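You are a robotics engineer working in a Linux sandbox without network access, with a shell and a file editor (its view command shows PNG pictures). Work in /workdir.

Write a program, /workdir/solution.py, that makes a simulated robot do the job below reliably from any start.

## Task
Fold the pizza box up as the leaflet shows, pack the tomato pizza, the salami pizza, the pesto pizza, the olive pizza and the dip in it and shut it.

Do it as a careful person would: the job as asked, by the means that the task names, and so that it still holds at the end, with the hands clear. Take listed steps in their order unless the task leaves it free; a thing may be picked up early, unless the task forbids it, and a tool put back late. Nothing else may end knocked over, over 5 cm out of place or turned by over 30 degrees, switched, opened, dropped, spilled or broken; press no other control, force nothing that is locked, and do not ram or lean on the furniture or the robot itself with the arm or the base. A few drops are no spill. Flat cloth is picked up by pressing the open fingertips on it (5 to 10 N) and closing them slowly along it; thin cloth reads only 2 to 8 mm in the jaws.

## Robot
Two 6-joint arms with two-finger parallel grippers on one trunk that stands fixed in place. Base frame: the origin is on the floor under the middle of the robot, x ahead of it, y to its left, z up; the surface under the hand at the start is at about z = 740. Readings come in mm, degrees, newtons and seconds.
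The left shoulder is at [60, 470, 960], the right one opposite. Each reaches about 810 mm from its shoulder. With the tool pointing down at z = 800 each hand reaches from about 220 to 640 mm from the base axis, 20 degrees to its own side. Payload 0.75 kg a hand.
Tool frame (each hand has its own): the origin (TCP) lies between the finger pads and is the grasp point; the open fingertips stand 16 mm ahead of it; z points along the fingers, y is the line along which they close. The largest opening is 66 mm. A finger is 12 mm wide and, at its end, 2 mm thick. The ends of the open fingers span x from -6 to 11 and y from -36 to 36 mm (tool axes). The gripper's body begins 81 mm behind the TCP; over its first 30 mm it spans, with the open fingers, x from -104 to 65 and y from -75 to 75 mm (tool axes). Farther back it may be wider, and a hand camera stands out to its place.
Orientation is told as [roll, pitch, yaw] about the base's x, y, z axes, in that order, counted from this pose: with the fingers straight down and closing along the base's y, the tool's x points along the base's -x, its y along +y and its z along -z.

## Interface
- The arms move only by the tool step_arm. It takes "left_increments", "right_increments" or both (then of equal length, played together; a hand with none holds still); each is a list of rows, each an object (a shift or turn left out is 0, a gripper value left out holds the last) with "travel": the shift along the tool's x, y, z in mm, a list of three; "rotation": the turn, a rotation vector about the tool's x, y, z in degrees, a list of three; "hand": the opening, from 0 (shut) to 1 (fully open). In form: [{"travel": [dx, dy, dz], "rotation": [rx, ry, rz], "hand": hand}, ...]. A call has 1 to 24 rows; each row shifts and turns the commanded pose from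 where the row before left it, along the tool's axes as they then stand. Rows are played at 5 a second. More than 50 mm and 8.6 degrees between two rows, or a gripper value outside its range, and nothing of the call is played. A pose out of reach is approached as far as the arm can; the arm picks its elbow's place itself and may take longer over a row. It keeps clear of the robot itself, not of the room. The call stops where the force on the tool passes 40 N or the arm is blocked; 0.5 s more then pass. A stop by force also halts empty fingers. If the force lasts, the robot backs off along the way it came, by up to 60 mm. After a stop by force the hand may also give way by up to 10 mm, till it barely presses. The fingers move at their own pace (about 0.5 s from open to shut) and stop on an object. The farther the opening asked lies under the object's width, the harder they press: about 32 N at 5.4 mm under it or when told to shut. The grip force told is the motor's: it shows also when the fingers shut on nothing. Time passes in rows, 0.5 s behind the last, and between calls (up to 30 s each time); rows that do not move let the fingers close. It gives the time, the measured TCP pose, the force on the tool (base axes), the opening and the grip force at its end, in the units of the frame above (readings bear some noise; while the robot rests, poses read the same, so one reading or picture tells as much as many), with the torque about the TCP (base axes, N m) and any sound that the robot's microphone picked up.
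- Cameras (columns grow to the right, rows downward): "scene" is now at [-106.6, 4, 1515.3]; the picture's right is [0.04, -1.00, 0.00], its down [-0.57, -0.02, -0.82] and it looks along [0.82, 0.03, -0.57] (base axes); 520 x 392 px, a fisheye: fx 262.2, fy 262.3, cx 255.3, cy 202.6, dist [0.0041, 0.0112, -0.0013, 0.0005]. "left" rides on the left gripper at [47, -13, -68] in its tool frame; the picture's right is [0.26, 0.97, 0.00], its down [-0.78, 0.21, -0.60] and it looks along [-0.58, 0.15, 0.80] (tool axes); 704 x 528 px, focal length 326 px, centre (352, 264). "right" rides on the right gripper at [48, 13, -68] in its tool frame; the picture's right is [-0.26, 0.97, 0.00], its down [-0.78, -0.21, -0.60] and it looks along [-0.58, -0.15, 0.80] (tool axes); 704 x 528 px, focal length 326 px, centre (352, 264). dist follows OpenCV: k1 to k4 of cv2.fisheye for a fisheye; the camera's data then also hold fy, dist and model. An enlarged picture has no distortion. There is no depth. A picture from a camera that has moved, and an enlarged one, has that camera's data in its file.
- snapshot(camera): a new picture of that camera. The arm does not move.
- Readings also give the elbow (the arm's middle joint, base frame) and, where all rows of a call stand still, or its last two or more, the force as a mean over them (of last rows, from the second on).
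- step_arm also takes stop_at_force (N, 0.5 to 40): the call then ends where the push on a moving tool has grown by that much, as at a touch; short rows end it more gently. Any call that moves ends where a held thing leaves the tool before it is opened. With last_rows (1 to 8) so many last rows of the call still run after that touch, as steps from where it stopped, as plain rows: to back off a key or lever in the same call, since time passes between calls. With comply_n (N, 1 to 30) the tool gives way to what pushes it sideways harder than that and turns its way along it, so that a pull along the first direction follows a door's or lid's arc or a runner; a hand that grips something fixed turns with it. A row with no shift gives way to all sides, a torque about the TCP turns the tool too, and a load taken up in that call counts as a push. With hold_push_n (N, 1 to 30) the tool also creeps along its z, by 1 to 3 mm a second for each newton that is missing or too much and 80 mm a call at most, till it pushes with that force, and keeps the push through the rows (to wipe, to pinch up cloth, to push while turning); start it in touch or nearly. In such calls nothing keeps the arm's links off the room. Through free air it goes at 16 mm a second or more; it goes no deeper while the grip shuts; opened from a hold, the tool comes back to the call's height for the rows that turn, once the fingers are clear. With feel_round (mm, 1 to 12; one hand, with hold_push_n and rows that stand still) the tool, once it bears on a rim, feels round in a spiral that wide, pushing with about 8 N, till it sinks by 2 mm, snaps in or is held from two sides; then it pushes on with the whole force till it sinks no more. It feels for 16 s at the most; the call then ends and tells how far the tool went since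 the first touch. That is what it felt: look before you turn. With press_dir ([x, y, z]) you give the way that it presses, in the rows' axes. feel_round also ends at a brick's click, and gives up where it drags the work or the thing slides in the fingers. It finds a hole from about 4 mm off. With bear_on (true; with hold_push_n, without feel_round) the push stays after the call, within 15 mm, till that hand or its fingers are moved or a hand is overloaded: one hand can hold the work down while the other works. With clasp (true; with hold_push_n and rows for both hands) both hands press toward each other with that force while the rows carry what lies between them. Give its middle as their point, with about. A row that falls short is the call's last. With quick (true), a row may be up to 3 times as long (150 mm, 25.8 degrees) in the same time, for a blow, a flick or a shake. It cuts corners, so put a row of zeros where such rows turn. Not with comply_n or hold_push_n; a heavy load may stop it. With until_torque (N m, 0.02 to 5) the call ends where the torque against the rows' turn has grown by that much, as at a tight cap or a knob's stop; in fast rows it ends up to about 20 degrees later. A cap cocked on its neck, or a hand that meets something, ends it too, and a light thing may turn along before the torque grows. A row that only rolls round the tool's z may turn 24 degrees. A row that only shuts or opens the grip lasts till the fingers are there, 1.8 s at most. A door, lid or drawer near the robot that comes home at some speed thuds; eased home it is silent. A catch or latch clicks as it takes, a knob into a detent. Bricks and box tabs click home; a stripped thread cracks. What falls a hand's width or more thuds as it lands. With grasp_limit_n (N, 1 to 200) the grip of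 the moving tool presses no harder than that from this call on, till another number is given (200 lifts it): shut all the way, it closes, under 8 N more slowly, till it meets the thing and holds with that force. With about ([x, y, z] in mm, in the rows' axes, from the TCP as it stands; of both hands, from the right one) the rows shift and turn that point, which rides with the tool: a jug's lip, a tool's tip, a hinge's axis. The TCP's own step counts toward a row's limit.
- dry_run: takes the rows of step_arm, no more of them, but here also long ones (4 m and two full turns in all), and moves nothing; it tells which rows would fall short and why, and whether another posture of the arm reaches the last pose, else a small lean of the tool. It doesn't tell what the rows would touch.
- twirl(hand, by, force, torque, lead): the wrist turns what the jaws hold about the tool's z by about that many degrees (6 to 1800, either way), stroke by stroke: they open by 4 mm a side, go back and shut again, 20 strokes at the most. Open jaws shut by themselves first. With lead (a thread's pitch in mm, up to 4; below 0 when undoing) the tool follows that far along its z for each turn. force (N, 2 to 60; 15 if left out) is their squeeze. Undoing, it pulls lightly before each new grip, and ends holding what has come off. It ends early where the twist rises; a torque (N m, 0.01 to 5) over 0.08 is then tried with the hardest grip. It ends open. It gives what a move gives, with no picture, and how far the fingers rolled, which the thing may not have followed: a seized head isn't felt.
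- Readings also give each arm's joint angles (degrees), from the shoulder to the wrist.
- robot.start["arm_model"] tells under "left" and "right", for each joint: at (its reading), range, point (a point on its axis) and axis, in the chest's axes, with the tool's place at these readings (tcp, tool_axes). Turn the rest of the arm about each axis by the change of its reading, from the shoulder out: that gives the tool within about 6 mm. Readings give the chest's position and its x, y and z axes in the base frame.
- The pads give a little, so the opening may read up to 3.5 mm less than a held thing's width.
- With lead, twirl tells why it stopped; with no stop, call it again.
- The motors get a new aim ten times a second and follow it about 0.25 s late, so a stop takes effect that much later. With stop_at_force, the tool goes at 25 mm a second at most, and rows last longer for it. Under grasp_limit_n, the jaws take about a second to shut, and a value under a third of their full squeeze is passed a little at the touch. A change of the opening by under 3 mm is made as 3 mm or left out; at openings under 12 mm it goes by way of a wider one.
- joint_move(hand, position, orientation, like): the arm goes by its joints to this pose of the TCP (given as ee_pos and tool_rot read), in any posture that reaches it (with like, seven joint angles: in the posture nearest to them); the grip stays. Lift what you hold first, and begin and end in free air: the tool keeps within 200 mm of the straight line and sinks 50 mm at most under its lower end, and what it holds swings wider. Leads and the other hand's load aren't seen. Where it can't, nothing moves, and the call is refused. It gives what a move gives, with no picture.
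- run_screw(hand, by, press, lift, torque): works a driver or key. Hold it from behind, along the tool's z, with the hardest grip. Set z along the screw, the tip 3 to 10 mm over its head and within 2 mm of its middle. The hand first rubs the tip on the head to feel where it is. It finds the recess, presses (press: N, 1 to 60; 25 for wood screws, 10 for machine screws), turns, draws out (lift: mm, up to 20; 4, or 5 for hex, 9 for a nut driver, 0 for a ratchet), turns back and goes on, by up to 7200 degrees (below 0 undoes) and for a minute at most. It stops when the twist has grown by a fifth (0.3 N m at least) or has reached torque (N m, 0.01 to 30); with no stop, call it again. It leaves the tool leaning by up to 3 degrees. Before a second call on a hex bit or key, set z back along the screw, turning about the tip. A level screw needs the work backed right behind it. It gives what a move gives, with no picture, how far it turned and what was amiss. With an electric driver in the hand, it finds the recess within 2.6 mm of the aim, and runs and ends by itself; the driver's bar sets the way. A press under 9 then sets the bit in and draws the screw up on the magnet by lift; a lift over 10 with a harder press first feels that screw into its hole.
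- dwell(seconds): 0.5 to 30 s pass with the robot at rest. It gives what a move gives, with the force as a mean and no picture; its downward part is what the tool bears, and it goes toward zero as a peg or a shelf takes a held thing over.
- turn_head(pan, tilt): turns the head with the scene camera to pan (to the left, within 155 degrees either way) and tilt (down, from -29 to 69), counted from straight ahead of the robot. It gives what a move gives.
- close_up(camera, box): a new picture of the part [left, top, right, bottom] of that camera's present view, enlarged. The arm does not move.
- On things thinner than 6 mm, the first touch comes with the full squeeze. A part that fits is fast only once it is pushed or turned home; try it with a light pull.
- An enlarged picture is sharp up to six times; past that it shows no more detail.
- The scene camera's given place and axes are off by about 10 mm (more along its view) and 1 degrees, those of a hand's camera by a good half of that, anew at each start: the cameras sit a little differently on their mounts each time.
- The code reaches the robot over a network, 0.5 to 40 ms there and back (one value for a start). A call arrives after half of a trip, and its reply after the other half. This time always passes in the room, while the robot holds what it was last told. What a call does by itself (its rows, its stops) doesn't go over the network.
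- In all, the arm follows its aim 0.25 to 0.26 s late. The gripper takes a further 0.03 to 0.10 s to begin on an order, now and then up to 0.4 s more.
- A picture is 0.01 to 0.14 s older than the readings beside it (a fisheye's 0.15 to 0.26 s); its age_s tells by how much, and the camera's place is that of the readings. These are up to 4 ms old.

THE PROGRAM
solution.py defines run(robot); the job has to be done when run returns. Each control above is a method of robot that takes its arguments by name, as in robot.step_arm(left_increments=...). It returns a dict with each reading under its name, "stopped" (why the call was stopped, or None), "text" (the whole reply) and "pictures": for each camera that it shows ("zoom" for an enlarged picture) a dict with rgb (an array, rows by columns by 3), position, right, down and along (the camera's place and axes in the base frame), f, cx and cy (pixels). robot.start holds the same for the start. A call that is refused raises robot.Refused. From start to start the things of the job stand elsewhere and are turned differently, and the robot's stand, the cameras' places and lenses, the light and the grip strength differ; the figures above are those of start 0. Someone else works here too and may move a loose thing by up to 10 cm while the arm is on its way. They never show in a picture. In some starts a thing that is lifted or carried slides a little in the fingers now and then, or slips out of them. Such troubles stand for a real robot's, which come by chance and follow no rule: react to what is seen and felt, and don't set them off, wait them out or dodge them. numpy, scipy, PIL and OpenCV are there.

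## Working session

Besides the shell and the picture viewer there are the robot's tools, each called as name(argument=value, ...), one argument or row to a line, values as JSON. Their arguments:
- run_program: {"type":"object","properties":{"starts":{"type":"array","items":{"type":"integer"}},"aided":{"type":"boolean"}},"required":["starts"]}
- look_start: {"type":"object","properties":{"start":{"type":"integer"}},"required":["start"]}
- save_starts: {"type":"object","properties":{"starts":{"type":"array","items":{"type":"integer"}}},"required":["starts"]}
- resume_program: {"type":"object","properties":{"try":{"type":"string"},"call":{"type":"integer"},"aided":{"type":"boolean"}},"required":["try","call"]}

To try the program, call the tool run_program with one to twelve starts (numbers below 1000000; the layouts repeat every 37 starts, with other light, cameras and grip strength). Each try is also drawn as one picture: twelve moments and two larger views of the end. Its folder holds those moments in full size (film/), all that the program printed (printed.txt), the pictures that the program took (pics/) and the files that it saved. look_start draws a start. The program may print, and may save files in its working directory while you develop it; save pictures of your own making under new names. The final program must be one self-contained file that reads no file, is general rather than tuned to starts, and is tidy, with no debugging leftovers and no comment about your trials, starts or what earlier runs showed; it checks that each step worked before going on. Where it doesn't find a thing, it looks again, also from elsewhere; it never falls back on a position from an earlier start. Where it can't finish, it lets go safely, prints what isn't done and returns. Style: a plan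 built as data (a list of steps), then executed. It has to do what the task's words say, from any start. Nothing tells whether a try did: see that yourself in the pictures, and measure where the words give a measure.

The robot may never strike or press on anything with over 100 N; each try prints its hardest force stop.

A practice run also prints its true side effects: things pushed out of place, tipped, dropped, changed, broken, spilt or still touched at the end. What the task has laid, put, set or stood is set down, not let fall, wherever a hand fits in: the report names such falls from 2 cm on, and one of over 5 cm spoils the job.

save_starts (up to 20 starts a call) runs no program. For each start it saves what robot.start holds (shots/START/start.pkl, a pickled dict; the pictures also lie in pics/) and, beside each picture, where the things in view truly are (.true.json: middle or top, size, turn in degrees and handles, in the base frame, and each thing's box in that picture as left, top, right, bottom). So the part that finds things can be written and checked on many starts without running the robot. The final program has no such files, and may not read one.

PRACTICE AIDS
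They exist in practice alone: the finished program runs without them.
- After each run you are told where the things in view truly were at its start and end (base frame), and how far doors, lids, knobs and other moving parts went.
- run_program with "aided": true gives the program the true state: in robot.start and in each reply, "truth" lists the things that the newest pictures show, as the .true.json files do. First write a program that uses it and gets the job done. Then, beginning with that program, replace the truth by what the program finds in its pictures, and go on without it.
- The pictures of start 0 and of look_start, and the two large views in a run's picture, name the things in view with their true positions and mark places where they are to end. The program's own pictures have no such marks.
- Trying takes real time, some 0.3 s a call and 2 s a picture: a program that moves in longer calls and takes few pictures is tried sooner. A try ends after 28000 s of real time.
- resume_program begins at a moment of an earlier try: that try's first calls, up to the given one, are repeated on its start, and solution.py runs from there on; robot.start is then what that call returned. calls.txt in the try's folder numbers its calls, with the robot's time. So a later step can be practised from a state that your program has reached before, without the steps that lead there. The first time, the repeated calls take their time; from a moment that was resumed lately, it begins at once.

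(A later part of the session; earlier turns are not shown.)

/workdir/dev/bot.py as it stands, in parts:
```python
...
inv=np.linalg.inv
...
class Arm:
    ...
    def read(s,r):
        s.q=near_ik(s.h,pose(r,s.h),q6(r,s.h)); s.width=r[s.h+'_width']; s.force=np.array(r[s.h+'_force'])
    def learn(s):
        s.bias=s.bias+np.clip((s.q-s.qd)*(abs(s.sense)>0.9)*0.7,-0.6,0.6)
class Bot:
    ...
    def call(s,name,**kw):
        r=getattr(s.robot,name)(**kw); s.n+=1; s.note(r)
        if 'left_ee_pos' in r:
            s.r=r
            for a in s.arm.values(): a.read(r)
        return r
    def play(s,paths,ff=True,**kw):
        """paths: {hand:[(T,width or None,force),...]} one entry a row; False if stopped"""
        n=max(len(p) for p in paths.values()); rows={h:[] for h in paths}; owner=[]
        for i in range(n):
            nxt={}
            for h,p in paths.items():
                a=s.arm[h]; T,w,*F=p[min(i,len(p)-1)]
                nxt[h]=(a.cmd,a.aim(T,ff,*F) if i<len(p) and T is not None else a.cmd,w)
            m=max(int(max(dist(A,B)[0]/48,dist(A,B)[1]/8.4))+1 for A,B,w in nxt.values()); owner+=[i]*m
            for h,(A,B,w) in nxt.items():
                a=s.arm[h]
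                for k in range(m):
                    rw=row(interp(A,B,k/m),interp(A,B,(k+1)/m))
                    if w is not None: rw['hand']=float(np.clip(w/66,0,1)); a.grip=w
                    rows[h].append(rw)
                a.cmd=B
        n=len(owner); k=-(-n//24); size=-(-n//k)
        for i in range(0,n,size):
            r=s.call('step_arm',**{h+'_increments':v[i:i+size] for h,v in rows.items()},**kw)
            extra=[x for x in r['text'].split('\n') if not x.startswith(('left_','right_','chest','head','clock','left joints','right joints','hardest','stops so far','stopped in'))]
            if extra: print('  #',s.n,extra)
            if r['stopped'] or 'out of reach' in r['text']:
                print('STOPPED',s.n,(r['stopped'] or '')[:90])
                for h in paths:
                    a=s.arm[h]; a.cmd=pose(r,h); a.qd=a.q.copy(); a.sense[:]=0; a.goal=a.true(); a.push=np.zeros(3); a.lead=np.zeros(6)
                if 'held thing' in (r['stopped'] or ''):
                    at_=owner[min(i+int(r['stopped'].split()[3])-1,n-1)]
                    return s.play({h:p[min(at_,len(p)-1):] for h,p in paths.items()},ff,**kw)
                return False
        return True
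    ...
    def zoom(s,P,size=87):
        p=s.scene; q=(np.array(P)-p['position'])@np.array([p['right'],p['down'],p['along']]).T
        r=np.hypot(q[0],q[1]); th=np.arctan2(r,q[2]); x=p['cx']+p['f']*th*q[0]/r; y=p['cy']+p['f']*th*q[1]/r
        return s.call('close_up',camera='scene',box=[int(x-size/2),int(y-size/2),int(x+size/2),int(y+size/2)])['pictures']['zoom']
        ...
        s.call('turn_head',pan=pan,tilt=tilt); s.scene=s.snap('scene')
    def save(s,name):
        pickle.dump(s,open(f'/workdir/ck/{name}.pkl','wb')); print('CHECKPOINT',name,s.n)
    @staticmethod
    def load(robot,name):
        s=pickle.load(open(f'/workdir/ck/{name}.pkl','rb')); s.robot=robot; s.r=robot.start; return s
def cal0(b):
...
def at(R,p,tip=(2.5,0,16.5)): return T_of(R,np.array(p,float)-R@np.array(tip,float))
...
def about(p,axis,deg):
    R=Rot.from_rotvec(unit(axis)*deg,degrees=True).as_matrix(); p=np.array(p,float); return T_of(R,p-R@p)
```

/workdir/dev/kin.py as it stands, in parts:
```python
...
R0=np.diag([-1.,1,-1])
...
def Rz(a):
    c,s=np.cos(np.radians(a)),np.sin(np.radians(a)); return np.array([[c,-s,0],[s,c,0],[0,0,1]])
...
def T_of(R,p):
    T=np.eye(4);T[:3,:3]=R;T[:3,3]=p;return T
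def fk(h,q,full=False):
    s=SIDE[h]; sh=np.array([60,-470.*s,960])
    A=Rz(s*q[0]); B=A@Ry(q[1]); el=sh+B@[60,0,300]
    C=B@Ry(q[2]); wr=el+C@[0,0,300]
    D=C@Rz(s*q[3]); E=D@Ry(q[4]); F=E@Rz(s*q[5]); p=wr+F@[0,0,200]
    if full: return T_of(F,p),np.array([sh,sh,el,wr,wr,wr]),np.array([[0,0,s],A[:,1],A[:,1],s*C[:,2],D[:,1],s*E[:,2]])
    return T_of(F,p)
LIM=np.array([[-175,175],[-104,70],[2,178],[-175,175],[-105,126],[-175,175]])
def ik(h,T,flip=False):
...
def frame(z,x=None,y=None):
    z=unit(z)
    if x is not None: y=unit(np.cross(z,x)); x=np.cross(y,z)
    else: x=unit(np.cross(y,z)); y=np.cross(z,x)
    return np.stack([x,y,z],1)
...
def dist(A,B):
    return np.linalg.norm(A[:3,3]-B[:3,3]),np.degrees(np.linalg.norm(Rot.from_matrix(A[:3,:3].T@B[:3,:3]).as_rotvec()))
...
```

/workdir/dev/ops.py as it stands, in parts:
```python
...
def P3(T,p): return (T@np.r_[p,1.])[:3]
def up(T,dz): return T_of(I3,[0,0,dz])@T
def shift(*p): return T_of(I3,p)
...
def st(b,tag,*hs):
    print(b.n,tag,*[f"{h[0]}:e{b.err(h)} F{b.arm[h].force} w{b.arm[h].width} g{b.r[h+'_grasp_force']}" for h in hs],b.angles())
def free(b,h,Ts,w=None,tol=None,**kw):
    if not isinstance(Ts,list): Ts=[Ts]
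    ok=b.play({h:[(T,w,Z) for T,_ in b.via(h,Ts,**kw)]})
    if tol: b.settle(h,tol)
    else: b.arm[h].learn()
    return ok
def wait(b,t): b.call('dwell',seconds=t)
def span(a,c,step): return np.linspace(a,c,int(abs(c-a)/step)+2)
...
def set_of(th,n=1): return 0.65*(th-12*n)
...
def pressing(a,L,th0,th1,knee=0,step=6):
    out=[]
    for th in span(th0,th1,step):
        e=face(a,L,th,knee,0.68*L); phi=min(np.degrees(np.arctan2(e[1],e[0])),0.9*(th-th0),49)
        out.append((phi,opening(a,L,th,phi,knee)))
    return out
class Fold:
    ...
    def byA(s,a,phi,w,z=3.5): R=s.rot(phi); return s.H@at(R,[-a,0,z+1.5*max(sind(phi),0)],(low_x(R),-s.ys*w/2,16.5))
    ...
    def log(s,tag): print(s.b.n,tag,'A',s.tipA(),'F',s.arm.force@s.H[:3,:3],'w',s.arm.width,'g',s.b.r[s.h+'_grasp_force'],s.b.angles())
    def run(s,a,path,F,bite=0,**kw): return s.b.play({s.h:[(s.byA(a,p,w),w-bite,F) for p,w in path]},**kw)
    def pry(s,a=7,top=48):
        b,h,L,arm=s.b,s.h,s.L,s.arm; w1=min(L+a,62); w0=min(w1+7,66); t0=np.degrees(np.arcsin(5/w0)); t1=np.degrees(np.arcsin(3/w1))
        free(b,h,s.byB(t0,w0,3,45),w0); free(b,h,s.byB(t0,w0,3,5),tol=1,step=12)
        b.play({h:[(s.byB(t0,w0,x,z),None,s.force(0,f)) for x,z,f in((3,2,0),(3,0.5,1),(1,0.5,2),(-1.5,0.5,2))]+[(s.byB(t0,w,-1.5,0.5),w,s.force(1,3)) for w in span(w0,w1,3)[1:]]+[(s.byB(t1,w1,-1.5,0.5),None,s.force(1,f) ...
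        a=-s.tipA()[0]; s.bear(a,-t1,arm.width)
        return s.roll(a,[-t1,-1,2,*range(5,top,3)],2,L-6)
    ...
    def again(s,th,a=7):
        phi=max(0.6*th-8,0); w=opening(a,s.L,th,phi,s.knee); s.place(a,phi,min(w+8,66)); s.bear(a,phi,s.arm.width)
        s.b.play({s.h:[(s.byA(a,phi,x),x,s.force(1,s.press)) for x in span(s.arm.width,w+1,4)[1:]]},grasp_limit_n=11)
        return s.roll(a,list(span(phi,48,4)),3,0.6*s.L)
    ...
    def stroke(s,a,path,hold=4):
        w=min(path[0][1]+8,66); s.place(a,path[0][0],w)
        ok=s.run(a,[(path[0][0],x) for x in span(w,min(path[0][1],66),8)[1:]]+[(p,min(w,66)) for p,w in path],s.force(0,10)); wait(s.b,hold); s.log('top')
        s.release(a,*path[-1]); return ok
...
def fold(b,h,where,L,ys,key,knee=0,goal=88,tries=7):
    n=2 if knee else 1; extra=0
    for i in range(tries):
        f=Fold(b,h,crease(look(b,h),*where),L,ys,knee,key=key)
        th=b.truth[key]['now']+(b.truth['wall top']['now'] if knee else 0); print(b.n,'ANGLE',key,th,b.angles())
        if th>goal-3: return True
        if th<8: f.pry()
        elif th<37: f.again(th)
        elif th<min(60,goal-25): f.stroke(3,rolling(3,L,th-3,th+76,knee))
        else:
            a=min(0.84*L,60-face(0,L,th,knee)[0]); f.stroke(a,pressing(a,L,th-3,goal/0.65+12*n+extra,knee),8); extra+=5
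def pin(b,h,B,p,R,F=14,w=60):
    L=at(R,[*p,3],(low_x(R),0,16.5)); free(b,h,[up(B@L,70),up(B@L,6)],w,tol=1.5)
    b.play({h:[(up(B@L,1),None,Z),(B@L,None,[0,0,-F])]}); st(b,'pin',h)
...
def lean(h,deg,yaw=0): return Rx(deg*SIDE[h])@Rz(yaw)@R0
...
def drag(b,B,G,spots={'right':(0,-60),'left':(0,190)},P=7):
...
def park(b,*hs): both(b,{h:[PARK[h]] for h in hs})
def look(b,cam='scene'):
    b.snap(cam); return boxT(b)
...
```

resume_program(
  try="runs/035_start0",
  call=10,
  aided=true,
)

```text
start 0: the program ran to its end; ended at 219 s after 156 calls; force stops 2, the hardest at 42 N; side effects: none; picture: runs/036_start0/film.png
truly, at the start (base frame, mm): pizza box middle [361.0, -110.0, 741.0], turned -4.0 degrees; tomato pizza middle [613.0, 162.0, 759.0], turned -91.0 degrees; pizza box inside top [361.0, -108.0, 743.0], turned -4.0 degrees; salami pizza middle [606.0, 64.0, 759.0], turned -96.0 degrees; pesto pizza middle [599.0, -34.0, 759.0], turned -92.0 degrees; olive pizza middle [592.0, -131.0, 759.0], turned -97.0 degrees; dip middle [586.0, -222.0, 763.0], turned -94.0 degrees; pizza box lid middle [378.0, 118.0, 741.0], turned to 0.0 degrees (shut 90.0, open 0.0); pizza box left lid wing middle [277.0, 129.0, 741.0], turned to 0.0 degrees (shut 90.0, open 0.0); pizza box front wall middle [352.0, -226.0, 741.0], turned to -0.0 degrees (shut 90.0, open 0.0); pizza box left side middle [250.0, -101.0, 741.0], turned to 0.0 degrees (shut 90.0, open 0.0); pizza box back wall middle [370.0, 7.0, 741.0], turned to -0.0 degrees (shut 90.0, open 0.0); pizza box left front ear middle [241.0, -218.0, 741.0], turned to -0.0 degrees (shut 90.0, open 0.0); pizza box wall top middle [350.0, -254.0, 741.0], turned to -0.0 degrees (shut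 90.0, open 0.0); pizza box left back ear middle [259.0, 15.0, 741.0], turned to 0.0 degrees (shut 90.0, open 0.0); pizza box lid flap middle [387.0, 225.0, 741.0], turned to 0.0 degrees (shut 90.0, open 0.0)
truly, at the end (base frame, mm): pizza box middle [336.0, -46.0, 742.0], turned -6.0 degrees; tomato pizza middle [613.0, 162.0, 759.0], turned -91.0 degrees; pizza box inside top [336.0, -44.0, 743.0], turned -6.0 degrees; salami pizza middle [606.0, 64.0, 759.0], turned -96.0 degrees; pesto pizza middle [599.0, -34.0, 759.0], turned -92.0 degrees; olive pizza middle [592.0, -131.0, 759.0], turned -97.0 degrees; dip middle [586.0, -222.0, 763.0], turned -94.0 degrees; pizza box left side middle [225.0, -35.0, 742.0], turned to 0.1 degrees (shut 90.0, open 0.0); pizza box left front ear middle [213.0, -152.0, 742.0], turned to 0.2 degrees (shut 90.0, open 0.0); pizza box left back ear middle [237.0, 81.0, 742.0], turned to 0.1 degrees (shut 90.0, open 0.0); pizza box front wall middle [324.0, -162.0, 742.0], turned to 0.1 degrees (shut 90.0, open 0.0); pizza box lid flap middle [370.0, 287.0, 742.0], turned to 0.0 degrees (shut 90.0, open 0.0); pizza box wall top middle [321.0, -190.0, 742.0], turned to -0.0 degrees (shut 90.0, open 0.0); pizza box back wall middle [348.0, 70.0, 741.0], turned to -0.0 degrees (shut 90.0, open 0.0); pizza box right side middle [423.0, -55.0, 767.0], turned to 87.3 degrees (shut 90.0, open 0.0); pizza box inner wall middle [319.0, -218.0, 742.0], turned to -0.0 degrees (shut 90.0, open 0.0)
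truly, parts that move: pizza box lid turns from 90 (shut) to 0 (open) degrees: 0 at the start, 0 to 0 on the way, 0 at the end; pizza box left lid wing turns from 90 (shut) to 0 (open) degrees: 0 at the start, 0 to 0.1 on the way, 0.1 at the end; pizza box front wall turns from 90 (shut) to 0 (open) degrees: -0 at the start, -0 to 0.2 on the way, 0.1 at the end; pizza box left side turns from 90 (shut) to 0 (open) degrees: 0 at the start, 0 to 0.1 on the way, 0.1 at the end; pizza box back wall turns from 90 (shut) to 0 (open) degrees: -0 at the start, -0 to 0.2 on the way, -0 at the end; pizza box left front ear turns from 90 (shut) to 0 (open) degrees: -0 at the start, -0 to 0.2 on the way, 0.2 at the end; pizza box wall top turns from 90 (shut) to 0 (open) degrees: -0 at the start, -0 to -0 on the way, -0 at the end; pizza box left back ear turns from 90 (shut) to 0 (open) degrees: 0 at the start, 0 to 0.1 on the way, 0.1 at the end
 far as the arm can: row 1 (row 1: the arm would meet the robot's body; short by 12.0 mm and 0.0 degrees)"]
STOPPED 149 
  # 150 ["right hand out of reach, approached as far as the arm can: row 1 (row 1: the arm would meet the robot's body; short by 35.0 mm and 0.0 degrees)"]
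STOPPED 150 
150 bite A [-10.4  -1.3  74.7] F [-0.2 -1.1  1.5] w 66.0 g 0.1 rs=87 box[336.0, -46.0, 742.0]-6 t0
  # 151 ["right hand out of reach, approached as far as the arm can: row 1 (row 1: the arm would meet the robot's body; short by 43.0 mm and 2.0 degrees)"]
STOPPED 151 
  # 152 ["right hand out of reach, approached as far as the arm can: row 1 (row 1: the arm would meet the robot's body; short by 35.0 mm and 2.0 degrees)"]
STOPPED 152 
  # 153 ["right hand out of reach, approached as far as the arm can: row 1 (row 1: the arm would meet the robot's body; short by 37.0 mm and 2.0 degrees)"]
STOPPED 153 
153 roll w58 g0 F0,2 0|w58 g0 F0,2 0
  # 154 ["right hand out of reach, approached as far as the arm can: row 1 (row 1: the arm would meet the robot's body; short by 31.0 mm and 1.0 degrees)"]
STOPPED 154 
156 ANGLE left side 0.1 rs=87 box[336.0, -46.0, 742.0]-6 t0
  # 157 ["right hand out of reach, approached as far as the arm can: row 4 (row 4: the arm would meet the robot's body; short by 22.0 mm and 0.0 degrees)"]
STOPPED 157 
  # 158 ["right hand out of reach, approached as far as the arm can: row 1 (row 1: the arm would meet the robot's body; short by 12.0 mm and 0.0 degrees)"]
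STOPPED 158 
  # 159 ["right hand out of reach, approached as far as the arm can: row 1 (row 1: the arm would meet the robot's body; short by 33.0 mm and 0.0 degrees)"]
STOPPED 159 
159 bite A [-8.6 -0.7 71.5] F [-0.4 -0.7  1.8] w 61.9 g 0.1 rs=87 box[336.0, -46.0, 742.0]-6 t0
  # 160 ["right hand out of reach, approached as far as the arm can: row 1 (row 1: the arm would meet the robot's body; short by 42.0 mm and 2.0 degrees)"]
STOPPED 160 
  # 161 ["right hand out of reach, approached as far as the arm can: row 1 (row 1: the arm would meet the robot's body; short by 34.0 mm and 2.0 degrees)"]
STOPPED 161 
  # 162 ["right hand out of reach, approached as far as the arm can: row 1 (row 1: the arm would meet the robot's body; short by 36.0 mm and 2.0 degrees)"]
STOPPED 162 
162 roll w56 g0 F-1,1 0|w56 g0 F-1,1 0
  # 163 ["right hand out of reach, approached as far as the arm can: row 1 (row 1: the arm would meet the robot's body; short by 30.0 mm and 2.0 degrees)"]
STOPPED 163 
CHECKPOINT near 164
```

```bash
cd /workdir; head -32 runs/036_start0/printed.txt | cut -c1-220; sed -i "s/if extra: print('  #',s.n,extra)/if extra: print('  #',s.n,extra[0][-75:])/" dev/bot.py
```

```text
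12 ANGLE right side 0.0  box[383.0, -53.0, 742.0]-1 t0
19 bite A [-8.9 -2.3  3.3] F [ 0.7 -0.9 18.9] w 58.5 g 0.1  box[382.0, -53.0, 741.0]-1 t0
STOPPED 29 stopped in row 2 (right hand): the held thing left the tool; the commanded pose is now the
30 roll w54 g9 F11,19 2|w52 g10 F12,20 14|w52 g10 F9,22 27|w50 g9 F10,19 40|w41 g0 F-2,30 18
STOPPED 31 stopped in row 2 (right hand): the force on the tool passed its limit at 42 N (the reading
33 ANGLE right side 17.7 rs=18 box[371.0, -56.0, 742.0]-3 t0
45 roll w54 g9 F9,17 27|w50 g9 F10,20 53|w45 g10 F9,22 65|w45 g10 F9,22 65
49 ANGLE right side 34.6 rs=35 box[362.0, -55.0, 742.0]-4 t0
60 roll w50 g7 F6,15 43|w44 g9 F4,30 65|w44 g9 F2,27 68
64 ANGLE right side 38.1 rs=38 box[354.0, -54.0, 742.0]-4 t0
STOPPED 70 stopped in row 17 (right hand): the held thing left the tool; the commanded pose is now th
STOPPED 71 stopped in row 1 (right hand): the held thing left the tool; the commanded pose is now the
73 top A [-2.8 -0.3  4.3] F [-3.7 -2.1 19.3] w 20.0 g 0.0 rs=116 box[357.0, -53.0, 741.0]-4 t0
76 ANGLE right side 65.8 rs=66 box[355.0, -52.0, 742.0]-4 t0
81 top A [-34.2  -2.8   4.5] F [ 4.   0.7 16.2] w 21.4 g 0.0 rfe=-8 rs=138 rbe=-8 box[354.0, -52.0, 741.0]-5 t0
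84 ANGLE right side 81.1 rs=81 box[350.0, -49.0, 742.0]-4 t0
STOPPED 90 stopped in row 2 (right hand): the force on the tool passed its limit at 40 N (the reading
92 top A [-36.9  -3.5   4.8] F [ 4.2  2.2 12.6] w 19.8 g 4.7 rfe=-17 rs=142 rbe=-16 box[348.0, -50.0, 741.0]-5 t0
95 ANGLE right side 84.5 rfe=-3 rs=84 rbe=-3 box[343.0, -48.0, 742.0]-5 t0
99 top A [-37.3  -3.4   5.7] F [ 4.7  2.4 14.3] w 17.0 g 6.8 rfe=-26 rs=147 rbe=-26 box[341.0, -49.0, 741.0]-5 t0
CHECKPOINT far 101
102 ANGLE left side 0.1 rfe=-10 rs=87 rbe=-10 box[336.0, -46.0, 742.0]-6 t0
  # 103 ["right hand out of reach, approached as far as the arm can: row 7 (row 7: the arm would meet the robot's body; short by 14.0 mm and 2.0 degrees)"]
STOPPED 103 
  # 104 ["right hand out of reach, approached as far as the arm can: row 1 (row 1: the arm would meet the robot's body; short by 21.0 mm and 1.0 degrees)"]
STOPPED 104 
  # 105 ["right hand out of reach, approached as far as the arm can: row 1 (row 1: the arm would meet the robot's body; short by 28.0 mm and 1.0 degrees)"]
STOPPED 105 
105 bite A [-22.6   0.8  52.5] F [-1.2 -1.3 -0.2] w 66.0 g 0.0 rfe=-10 rs=87 box[336.0, -46.0, 742.0]-6 t0
  # 106 ["right hand out of reach, approached as far as the arm can: row 1 (row 1: the arm would meet the robot's body; short by 36.0 mm and 2.0 degrees)"]
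STOPPED 106 
  # 107 ["right hand out of reach, approached as far as the arm can: row 1 (row 1: the arm would meet the robot's body; short by 47.0 mm and 4.0 degrees)"]
```

```bash
cd /workdir; python3 - <<'EOF'
s=open('dev/ops.py').read()
s=s.replace("def run(s,a,path,F,bite=0,**kw): return s.b.play({s.h:[(s.byA(a,p,w),w-bite,F) for p,w in path]},**kw)",
"def run(s,a,path,F,**kw): return s.b.play({s.h:[(s.byA(a,p,w),v,F) for (p,w),v in zip(path+path[-1:],[None]+[w for p,w in path])]},**kw)")
s=s.replace("phi=max(0.6*th-8,0); w=opening","phi=0; w=opening").replace("elif th<37: f.again(th)","elif th<32: f.again(th)")
s=s.replace("def pry(s,a=7,top=48)","def pry(s,a=9,top=40)")
s=s.replace("f.stroke(a,pressing(a,L,th-3,goal/0.65+12*n+extra,knee),8)","f.stroke(a,pressing(a,L,th-3,goal/0.65+12*n+extra+5,knee),8)")
open('dev/ops.py','w').write(s)
EOF
cat > solution.py <<'EOF'
import sys
sys.path.insert(0,'/workdir/dev')
from ops import *
def run(robot):
    b=Bot.load(robot,'far')
    free(b,'right',T_of(R0,[380,-150,880]))
    drag(b,look(b),T_of(Rz(2),[385,-50,740])); park(b,'left')
    free(b,'right',T_of(Rz(90)@R0,[300,-80,860]))
    fold(b,'right',(180,-86.5,-20),50,1,'left side',goal=82)
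    b.save('near')
    b.zoom(P3(look(b),[0,0,30]),130)
EOF
```

```text
(no output)
```

resume_program(
  try="runs/036_start0",
  call=101,
  aided=true,
)

```text
start 0: the program crashed; ended at 262 s after 59 calls; force stops 2, the hardest at 42 N; side effects: supper box is still touched; supper box left side is still touched; picture: runs/037_start0/film.png
truly, at the start (base frame, mm): pizza box middle [361.0, -110.0, 741.0], turned -4.0 degrees; tomato pizza middle [613.0, 162.0, 759.0], turned -91.0 degrees; pizza box inside top [361.0, -108.0, 743.0], turned -4.0 degrees; salami pizza middle [606.0, 64.0, 759.0], turned -96.0 degrees; pesto pizza middle [599.0, -34.0, 759.0], turned -92.0 degrees; olive pizza middle [592.0, -131.0, 759.0], turned -97.0 degrees; dip middle [586.0, -222.0, 763.0], turned -94.0 degrees; pizza box lid middle [378.0, 118.0, 741.0], turned to 0.0 degrees (shut 90.0, open 0.0); pizza box left lid wing middle [277.0, 129.0, 741.0], turned to 0.0 degrees (shut 90.0, open 0.0); pizza box front wall middle [352.0, -226.0, 741.0], turned to -0.0 degrees (shut 90.0, open 0.0); pizza box left side middle [250.0, -101.0, 741.0], turned to 0.0 degrees (shut 90.0, open 0.0); pizza box back wall middle [370.0, 7.0, 741.0], turned to -0.0 degrees (shut 90.0, open 0.0); pizza box left front ear middle [241.0, -218.0, 741.0], turned to -0.0 degrees (shut 90.0, open 0.0); pizza box wall top middle [350.0, -254.0, 741.0], turned to -0.0 degrees (shut 90.0, open 0.0); pizza box left back ear middle [259.0, 15.0, 741.0], turned to 0.0 degrees (shut 90.0, open 0.0); pizza box lid flap middle [387.0, 225.0, 741.0], turned to 0.0 degrees (shut 90.0, open 0.0)
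truly, at the end (base frame, mm): pizza box middle [392.0, -43.0, 741.0], turned -1.0 degrees; tomato pizza middle [613.0, 162.0, 759.0], turned -91.0 degrees; pizza box inside top [392.0, -41.0, 743.0], turned -1.0 degrees; salami pizza middle [606.0, 64.0, 759.0], turned -96.0 degrees; pesto pizza middle [599.0, -34.0, 759.0], turned -92.0 degrees; pizza box left side middle [317.0, -41.0, 764.0], turned to 118.3 degrees (shut 90.0, open 0.0); pizza box left front ear middle [315.0, -159.0, 763.0], turned to 0.1 degrees (shut 90.0, open 0.0); pizza box front wall middle [389.0, -160.0, 742.0], turned to 0.0 degrees (shut 90.0, open 0.0); pizza box left back ear middle [319.0, 75.0, 763.0], turned to 0.1 degrees (shut 90.0, open 0.0); pizza box wall top middle [389.0, -188.0, 742.0], turned to -0.0 degrees (shut 90.0, open 0.0); pizza box right side middle [479.0, -44.0, 767.0], turned to 86.8 degrees (shut 90.0, open 0.0); pizza box back wall middle [394.0, 74.0, 741.0], turned to 0.0 degrees (shut 90.0, open 0.0); pizza box inner wall middle [388.0, -216.0, 742.0], turned to -0.0 degrees (shut 90.0, open 0.0); pizza box right front ear middle [482.0, -162.0, 766.0], turned to -9.9 degrees (shut 90.0, open 0.0); pizza box right back ear middle [486.0, 71.0, 766.0], turned to -10.1 degrees (shut 90.0, open 0.0); pizza box lid flap middle [398.0, 292.0, 742.0], turned to 0.0 degrees (shut 90.0, open 0.0)
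truly, parts that move: pizza box lid turns from 90 (shut) to 0 (open) degrees: 0 at the start, 0 to 0 on the way, 0 at the end; pizza box left lid wing turns from 90 (shut) to 0 (open) degrees: 0 at the start, 0 to 0.1 on the way, 0.1 at the end; pizza box front wall turns from 90 (shut) to 0 (open) degrees: -0 at the start, -0 to 0.2 on the way, 0 at the end; pizza box left side turns from 90 (shut) to 0 (open) degrees: 0 at the start, 0 to 118.3 on the way, 118.3 at the end; pizza box back wall turns from 90 (shut) to 0 (open) degrees: -0 at the start, -0 to 0.2 on the way, 0 at the end; pizza box left front ear turns from 90 (shut) to 0 (open) degrees: -0 at the start, -0 to 0.2 on the way, 0.1 at the end; pizza box wall top turns from 90 (shut) to 0 (open) degrees: -0 at the start, -0 to -0 on the way, -0 at the end; pizza box left back ear turns from 90 (shut) to 0 (open) degrees: 0 at the start, 0 to 0.1 on the way, 0.1 at the end
-1 t0
143 roll w50 g12 F4,20 28|w47 g9 F6,23 53|w43 g10 F10,23 70|w43 g10 F10,23 70
147 ANGLE left side 37.8 ls=38 rfe=-10 rs=87 rbe=-10 box[393.0, -46.0, 742.0]-1 t0
STOPPED 150 stopped in row 18 (right hand): the held thing left the tool; the commanded pose is now th
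152 top A [-1.1  1.2  5. ] F [-3.3  3.3 20.9] w 19.2 g 0.1 ls=116 rfe=-10 rs=87 rbe=-10 box[389.0, -46.0, 741.0]-1 t0
155 ANGLE left side 64.0 ls=64 rfe=-10 rs=87 rbe=-10 box[393.0, -43.0, 742.0]-1 t0
  # 158 joint 2 at its end (1 is at the shoulder); short by 3.0 mm and 0.0 degrees)
STOPPED 158 
159 top A [-30.5   1.8   5.1] F [-0.5 -1.6 14.2] w 34.8 g 0.1 ls=118 rfe=-10 rs=87 rbe=-10 box[392.0, -43.0, 741.0]-1 t0
  # 160 oint 2 at its end (1 is at the shoulder); short by 13.0 mm and 4.0 degrees)
STOPPED 160 
Traceback (most recent call last):
  File "solution.py", line 9, in run
    fold(b,'right',(180,-86.5,-20),50,1,'left side',goal=82)
    ~~~~^^^^^^^^^^^^^^^^^^^^^^^^^^^^^^^^^^^^^^^^^^^^^^^^^^^^
  File "/workdir/dev/ops.py", line 95, in fold
    a=min(0.84*L,60-face(0,L,th,knee)[0]); f.stroke(a,pressing(a,L,th-3,goal/0.65+12*n+extra+5,knee),8); extra+=5
                                           ~~~~~~~~^^^^^^^^^^^^^^^^^^^^^^^^^^^^^^^^^^^^^^^^^^^^^^^^^^^^
  File "/workdir/dev/ops.py", line 81, in stroke
    s.release(a,*path[-1]); return ok
    ~~~~~~~~~^^^^^^^^^^^^^
  File "/workdir/dev/ops.py", line 77, in release
    T=s.arm.true(); free(s.b,s.h,[up(T,6),T@shift(0,0,-70)])
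                    ~~~~^^^^^^^^^^^^^^^^^^^^^^^^^^^^^^^^^^^^
  File "/workdir/dev/ops.py", line 11, in free
    ok=b.play({h:[(T,w,Z) for T,_ in b.via(h,Ts,**kw)]})
  File "/workdir/dev/bot.py", line 56, in play
    nxt[h]=(a.cmd,a.aim(T,ff,*F) if i<len(p) and T is not None else a.cmd,w)
                  ~~~~~^^^^^^^^^
  File "/workdir/dev/bot.py", line 26, in aim
    q=s.joints(T); d=q-s.qd
  File "/workdir/dev/bot.py", line 24, in joints
    def joints(s,T): return near_ik(s.h,inv(s.base)@T,s.qd+s.dq)-s.dq
                            ~~~~~~~^^^^^^^^^^^^^^^^^^^^^^^^^^^^^
  File "/workdir/dev/bot.py", line 16, in near_ik
    if q is None: raise ValueError(f'{h} out of reach {T[:3,3]}')
                  ^^^^^^^^^^^^^^^^^^^^^^^^^^^^^^^^^^^^^^^^^^^^^^^
ValueError: right out of reach [367.5 -61.2 805.2]
```

```bash
cd /workdir; python3 - <<'EOF'
s=open('dev/bot.py').read()
s=s.replace("""            for a in s.arm.values(): a.read(r)
        return r""","""            for a in s.arm.values(): a.read(r)
        if name=='snapshot': s.save(s.n,True)
        return r""")
s=s.replace("""    def save(s,name):
        pickle.dump(s,open(f'/workdir/ck/{name}.pkl','wb')); print('CHECKPOINT',name,s.n)""","""    def save(s,name,quiet=False):
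        pickle.dump(s,open(f'ck_{name}.pkl','wb'))
        if not quiet: print('CHECKPOINT',name,s.n)""")
s=s.replace("""        s=pickle.load(open(f'/workdir/ck/{name}.pkl','rb'))""","""        import glob
        s=pickle.load(open(glob.glob(f'/workdir/runs/{name[0]:03d}_*/ck_{name[1]}.pkl')[0] if isinstance(name,tuple) else f'/workdir/ck/{name}.pkl','rb'))""")
open('dev/bot.py','w').write(s)
s=open('dev/ops.py').read()
s+='''
def reach(h,T):
    q=ik(h,T)
    return -99 if q is None else min((q-LIM[:,0]).min(),(LIM[:,1]-q).min(),q[2]-18)
def ear(b,h,B,su,sv,side,now,top=146,r=42,z=36,tilt=0):
    """su,sv: which corner; the hand takes the ear by its faces from above and turns it about its crease"""
    S=B@about([su*86.5,0,1.5],[0,-su,0],side); hinge=lambda a:S@about([0,sv*88.3,1.5],[sv,0,0],a)
    best=None
    for f in (1,-1):
        L=at(frame([-su,0,0],y=[0,0,f]),[su*(86.5+z),sv*(88.3+r),1.5])
        m=min(reach(h,hinge(a)@L) for a in span(now,top,10)); q=np.array([ik(h,hinge(a)@L) for a in span(now,top,10)]) if m>-99 else None
        if q is not None and abs(np.diff(q,axis=0)).max()>60: m=-50
        if best is None or m>best[0]: best=m,L
    m,L=best; print('ear margin',m); T=lambda a:hinge(a)@L
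    travel(b,h,T(now)@shift(0,0,-45),24); free(b,h,T(now),tol=1.5)
    b.play({h:[(T(now),0)]},grasp_limit_n=20); st(b,'grip',h)
    b.play({h:[(T(a),None) for a in span(now,top,7)[1:]]}); wait(b,6); st(b,'top',h)
    b.play({h:[(T(a),None) for a in span(top,set_of(top),7)[1:]]+[(T(set_of(top)),18)]*3},grasp_limit_n=200)
    free(b,h,T(set_of(top))@shift(0,0,-45)); st(b,'ear',h)
def travel(b,h,T,w=None):
    """by the joints, so that the wrist takes the way that is open to it"""
    a=b.arm[h]; q0=a.qd+a.dq; q1=ik(h,inv(a.base)@T); A=a.goal; n=int(max(dist(A,T)[0]/35,abs(q1-q0).max()/8))+1
    path=[]
    for i in range(1,n+1):
        M=a.base@fk(h,q0+(q1-q0)*i/n); M[:3,3]=A[:3,3]+(T[:3,3]-A[:3,3])*i/n; path.append((M,w,Z))
    b.play({h:path}); a.learn()
'''
s=s.replace("free(b,h,[up(B@L,70),up(B@L,6)],w,tol=1.5)","travel(b,h,up(B@L,90),w); free(b,h,up(B@L,6),tol=1.5)")
open('dev/ops.py','w').write(s)
EOF
cat > solution.py <<'EOF'
import sys
sys.path.insert(0,'/workdir/dev')
from ops import *
def run(robot):
    b=Bot.load(robot,'far')
    free(b,'right',T_of(R0,[380,-150,880]))
    drag(b,look(b),T_of(Rz(2),[375,-60,740])); park(b,'left')
    free(b,'right',T_of(Rz(90)@R0,[300,-120,860]))
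    fold(b,'right',(180,-86.5,-70),50,1,'left side',goal=82)
    B=look(b); b.save('near')
    ang=lambda k:b.truth[k]['now']
    pin(b,'left',B,(0,120),lean('left',25))
    ear(b,'right',B,1,-1,ang('right side'),ang('right front ear'))
    ear(b,'right',look(b),-1,-1,ang('left side'),0)
    b.zoom(P3(look(b),[0,0,30]),130)
EOF
```

```text
(no output)
```

resume_program(
  try="runs/036_start0",
  call=101,
  aided=true,
)

```text
start 0: the program ran to its end; ended at 322 s after 95 calls; force stops 1, the hardest at 54 N; side effects: supper box back is still touched; picture: runs/038_start0/film.png
truly, at the start (base frame, mm): pizza box middle [361.0, -110.0, 741.0], turned -4.0 degrees; tomato pizza middle [613.0, 162.0, 759.0], turned -91.0 degrees; pizza box inside top [361.0, -108.0, 743.0], turned -4.0 degrees; salami pizza middle [606.0, 64.0, 759.0], turned -96.0 degrees; pesto pizza middle [599.0, -34.0, 759.0], turned -92.0 degrees; olive pizza middle [592.0, -131.0, 759.0], turned -97.0 degrees; dip middle [586.0, -222.0, 763.0], turned -94.0 degrees; pizza box lid middle [378.0, 118.0, 741.0], turned to 0.0 degrees (shut 90.0, open 0.0); pizza box left lid wing middle [277.0, 129.0, 741.0], turned to 0.0 degrees (shut 90.0, open 0.0); pizza box front wall middle [352.0, -226.0, 741.0], turned to -0.0 degrees (shut 90.0, open 0.0); pizza box left side middle [250.0, -101.0, 741.0], turned to 0.0 degrees (shut 90.0, open 0.0); pizza box back wall middle [370.0, 7.0, 741.0], turned to -0.0 degrees (shut 90.0, open 0.0); pizza box left front ear middle [241.0, -218.0, 741.0], turned to -0.0 degrees (shut 90.0, open 0.0); pizza box wall top middle [350.0, -254.0, 741.0], turned to -0.0 degrees (shut 90.0, open 0.0); pizza box left back ear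 middle [259.0, 15.0, 741.0], turned to 0.0 degrees (shut 90.0, open 0.0); pizza box lid flap middle [387.0, 225.0, 741.0], turned to 0.0 degrees (shut 90.0, open 0.0)
truly, at the end (base frame, mm): pizza box middle [391.0, -43.0, 742.0], turned -3.0 degrees; tomato pizza middle [613.0, 162.0, 759.0], turned -91.0 degrees; pizza box inside top [391.0, -42.0, 743.0], turned -3.0 degrees; salami pizza middle [606.0, 64.0, 759.0], turned -96.0 degrees; pesto pizza middle [599.0, -34.0, 759.0], turned -92.0 degrees; olive pizza middle [592.0, -131.0, 759.0], turned -97.0 degrees; dip middle [586.0, -222.0, 763.0], turned -94.0 degrees; pizza box back wall middle [396.0, 73.0, 742.0], turned to -0.0 degrees (shut 90.0, open 0.0); pizza box left front ear middle [325.0, -131.0, 771.0], turned to 85.7 degrees (shut 90.0, open 0.0); pizza box left back ear middle [306.0, 77.0, 766.0], turned to -0.2 degrees (shut 90.0, open 0.0); pizza box right back ear middle [489.0, 68.0, 766.0], turned to -10.1 degrees (shut 90.0, open 0.0); pizza box lid middle [402.0, 185.0, 741.0], turned to 0.0 degrees (shut 90.0, open 0.0); pizza box front wall middle [385.0, -160.0, 742.0], turned to 0.1 degrees (shut 90.0, open 0.0); pizza box left side middle [300.0, -39.0, 766.0], turned to 81.2 degrees (shut 90.0, open 0.0); pizza box wall top middle [383.0, -188.0, 742.0], turned to -0.0 degrees (shut 90.0, open 0.0); pizza box right front ear middle [445.0, -138.0, 768.0], turned to 83.5 degrees (shut 90.0, open 0.0)
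truly, parts that move: pizza box lid turns from 90 (shut) to 0 (open) degrees: 0 at the start, 0 to 0.1 on the way, 0 at the end; pizza box left lid wing turns from 90 (shut) to 0 (open) degrees: 0 at the start, 0 to 0.2 on the way, 0.2 at the end; pizza box front wall turns from 90 (shut) to 0 (open) degrees: -0 at the start, -0 to 0.2 on the way, 0.1 at the end; pizza box left side turns from 90 (shut) to 0 (open) degrees: 0 at the start, 0 to 138.3 on the way, 81.2 at the end; pizza box back wall turns from 90 (shut) to 0 (open) degrees: -0 at the start, -0.1 to 0.3 on the way, -0 at the end; pizza box left front ear turns from 90 (shut) to 0 (open) degrees: -0 at the start, -7.6 to 146.1 on the way, 85.7 at the end; pizza box wall top turns from 90 (shut) to 0 (open) degrees: -0 at the start, -0 to -0 on the way, -0 at the end; pizza box left back ear turns from 90 (shut) to 0 (open) degrees: 0 at the start, -7.6 to 0.1 on the way, -0.2 at the end
109 drag r:e[-2.6  1.2  0.6] F[-7.6 -1.6 12. ] w0.0 g24.1 l:e[2.3 0.5 0.9] F[-3.4  5.7  9. ] w0.0 g23.3 rfe=-10 rs=87 rbe=-10 box[369.0, -58.0, 742.0]-1 t0
110 drag r:e[ 3.6 -0.8  0.9] F[-2.8  0.5  6.2] w0.0 g23.9 l:e[2.3 0.2 0.8] F[-0.1  3.4 13.5] w0.0 g22.4 rfe=-10 rs=87 rbe=-10 box[370.0, -59.0, 741.0]-1 t0
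111 drag r:e[ 4.1 -1.5  0.7] F[ 4.9  2.  10.1] w0.0 g24.0 l:e[2.2 0.2 0.9] F[ 5.8  1.3 15.4] w0.0 g23.1 rfe=-10 rs=87 rbe=-10 box[370.0, -59.0, 741.0]-1 t0
115 ANGLE left side 0.1 rfe=-10 rs=87 rbe=-10 box[370.0, -59.0, 742.0]-1 t0
120 bite A [-10.3   0.7   3.5] F [-1.2 -4.7 11.1] w 59.7 g 0.1 rfe=-10 rs=87 box[370.0, -59.0, 742.0]-1 t0
130 roll w57 g9 F5,22 2|w56 g9 F7,21 16|w55 g9 F6,23 30|w52 g10 F8,21 43|w51 g9 F10,23 45
134 ANGLE left side 21.4 ls=21 rfe=-10 rs=87 box[379.0, -56.0, 742.0]0 t0
144 roll w50 g11 F3,23 30|w48 g8 F6,22 56|w43 g7 F10,23 73|w43 g7 F10,23 73
148 ANGLE left side 39.1 ls=39 rfe=-10 rs=87 box[384.0, -55.0, 742.0]0 t0
STOPPED 154 stopped in row 18 (right hand): the held thing left the tool; the commanded pose is now th
156 top A [-2.5  0.7  5.1] F [-6.1 -2.5 20.7] w 19.1 g 0.0 ls=115 rfe=-10 rs=87 rbe=-10 box[383.0, -54.0, 742.0]0 t0
159 ANGLE left side 65.5 ls=66 rfe=-10 rs=87 box[384.0, -54.0, 742.0]0 t0
163 top A [-33.8   0.    5.1] F [ 7.   4.7 17.2] w 22.5 g 0.1 ls=138 lfe=-8 lbe=-8 rfe=-10 rs=87 rbe=-10 box[383.0, -54.0, 741.0]0 t0
166 ANGLE left side 81.4 ls=81 rfe=-10 rs=87 rbe=-10 box[387.0, -52.0, 742.0]0 t0
CHECKPOINT near 167
STOPPED 174 stopped in row 2 (left hand): the force on the tool passed its limit at 54 N (the readings
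174 pin l:e[0. 0. 0.] F[-0.9 -0.4  6.6] w59.0 g0.1 ls=81 rbe=-10 box[390.0, -56.0, 742.0]0 t0
ear margin 20.616491854691887
179 grip r:e[ 0.8 -0.5  1.5] F[ 1.4  1.5 -0.6] w2.0 g32.1 rs=87 rbe=-10 box[388.0, -56.0, 742.0]0 t0
181 top r:e[-0.3  1.1  1.6] F[-2.1 -3.2  1. ] w2.0 g19.9 ls=81 rs=87 rbe=-10 box[390.0, -44.0, 742.0]-3 t0
183 ear r:e[-0.6 -0.3  0.6] F[-0.1 -0.9 -1.3] w17.8 g0.0 ls=81 rs=87 rbe=-10 box[388.0, -45.0, 742.0]-3 t0
ear margin 15.47149604884109
190 grip r:e[0.3 1.9 1.2] F[1.2 0.6 0. ] w2.0 g20.1 ls=81 lfe=1 rs=87 rbe=-10 box[389.0, -45.0, 742.0]-3 t0
192 top r:e[2.1 0.2 1.1] F[-1.8 -3.7  0.9] w2.0 g20.7 ls=81 lfe=146 rfe=84 rs=87 rbe=-10 box[391.0, -43.0, 742.0]-3 t0
194 ear r:e[1.9 0.5 1.4] F[-0.8 -0.6 -2.4] w17.9 g0.1 ls=81 lfe=86 rfe=84 rs=87 rbe=-10 box[391.0, -43.0, 742.0]-3 t0
```

```bash
cd /workdir; ls; ls dev; ls runs | tail -5; ls runs/038_start0; cat solution.py; wc -l dev/*.py
```

```text
cal0.pkl
cal0b.pkl
cal1.py
cal2.py
cal3.py
cal4.py
ck
dev
fr.py
fr2.py
geo.py
gv.py
last.sh
lay.py
lib0.py
m.png
m2.png
mont.py
pics
poses20.npy
rect.py
runs
shots
solution.py
st.py
start0
summ.py
t1.py
__pycache__
bot.py
cal.py
cal_start0.pkl
geom.py
kin.py
ops.py
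vis0.py
034_start0
035_start0
036_start0
037_start0
038_start0
calls.txt
ck_103.pkl
ck_115.pkl
ck_134.pkl
ck_148.pkl
ck_159.pkl
ck_166.pkl
ck_167.pkl
ck_184.pkl
ck_195.pkl
ck_near.pkl
film
film.png
pics
printed.txt
solution.py
import sys
sys.path.insert(0,'/workdir/dev')
from ops import *
def run(robot):
    b=Bot.load(robot,'far')
    free(b,'right',T_of(R0,[380,-150,880]))
    drag(b,look(b),T_of(Rz(2),[375,-60,740])); park(b,'left')
    free(b,'right',T_of(Rz(90)@R0,[300,-120,860]))
    fold(b,'right',(180,-86.5,-70),50,1,'left side',goal=82)
    B=look(b); b.save('near')
    ang=lambda k:b.truth[k]['now']
    pin(b,'left',B,(0,120),lean('left',25))
    ear(b,'right',B,1,-1,ang('right side'),ang('right front ear'))
    ear(b,'right',look(b),-1,-1,ang('left side'),0)
    b.zoom(P3(look(b),[0,0,30]),130)
  129 dev/bot.py
    2 dev/cal.py
   86 dev/geom.py
   53 dev/kin.py
  151 dev/ops.py
   56 dev/vis0.py
  477 total
```

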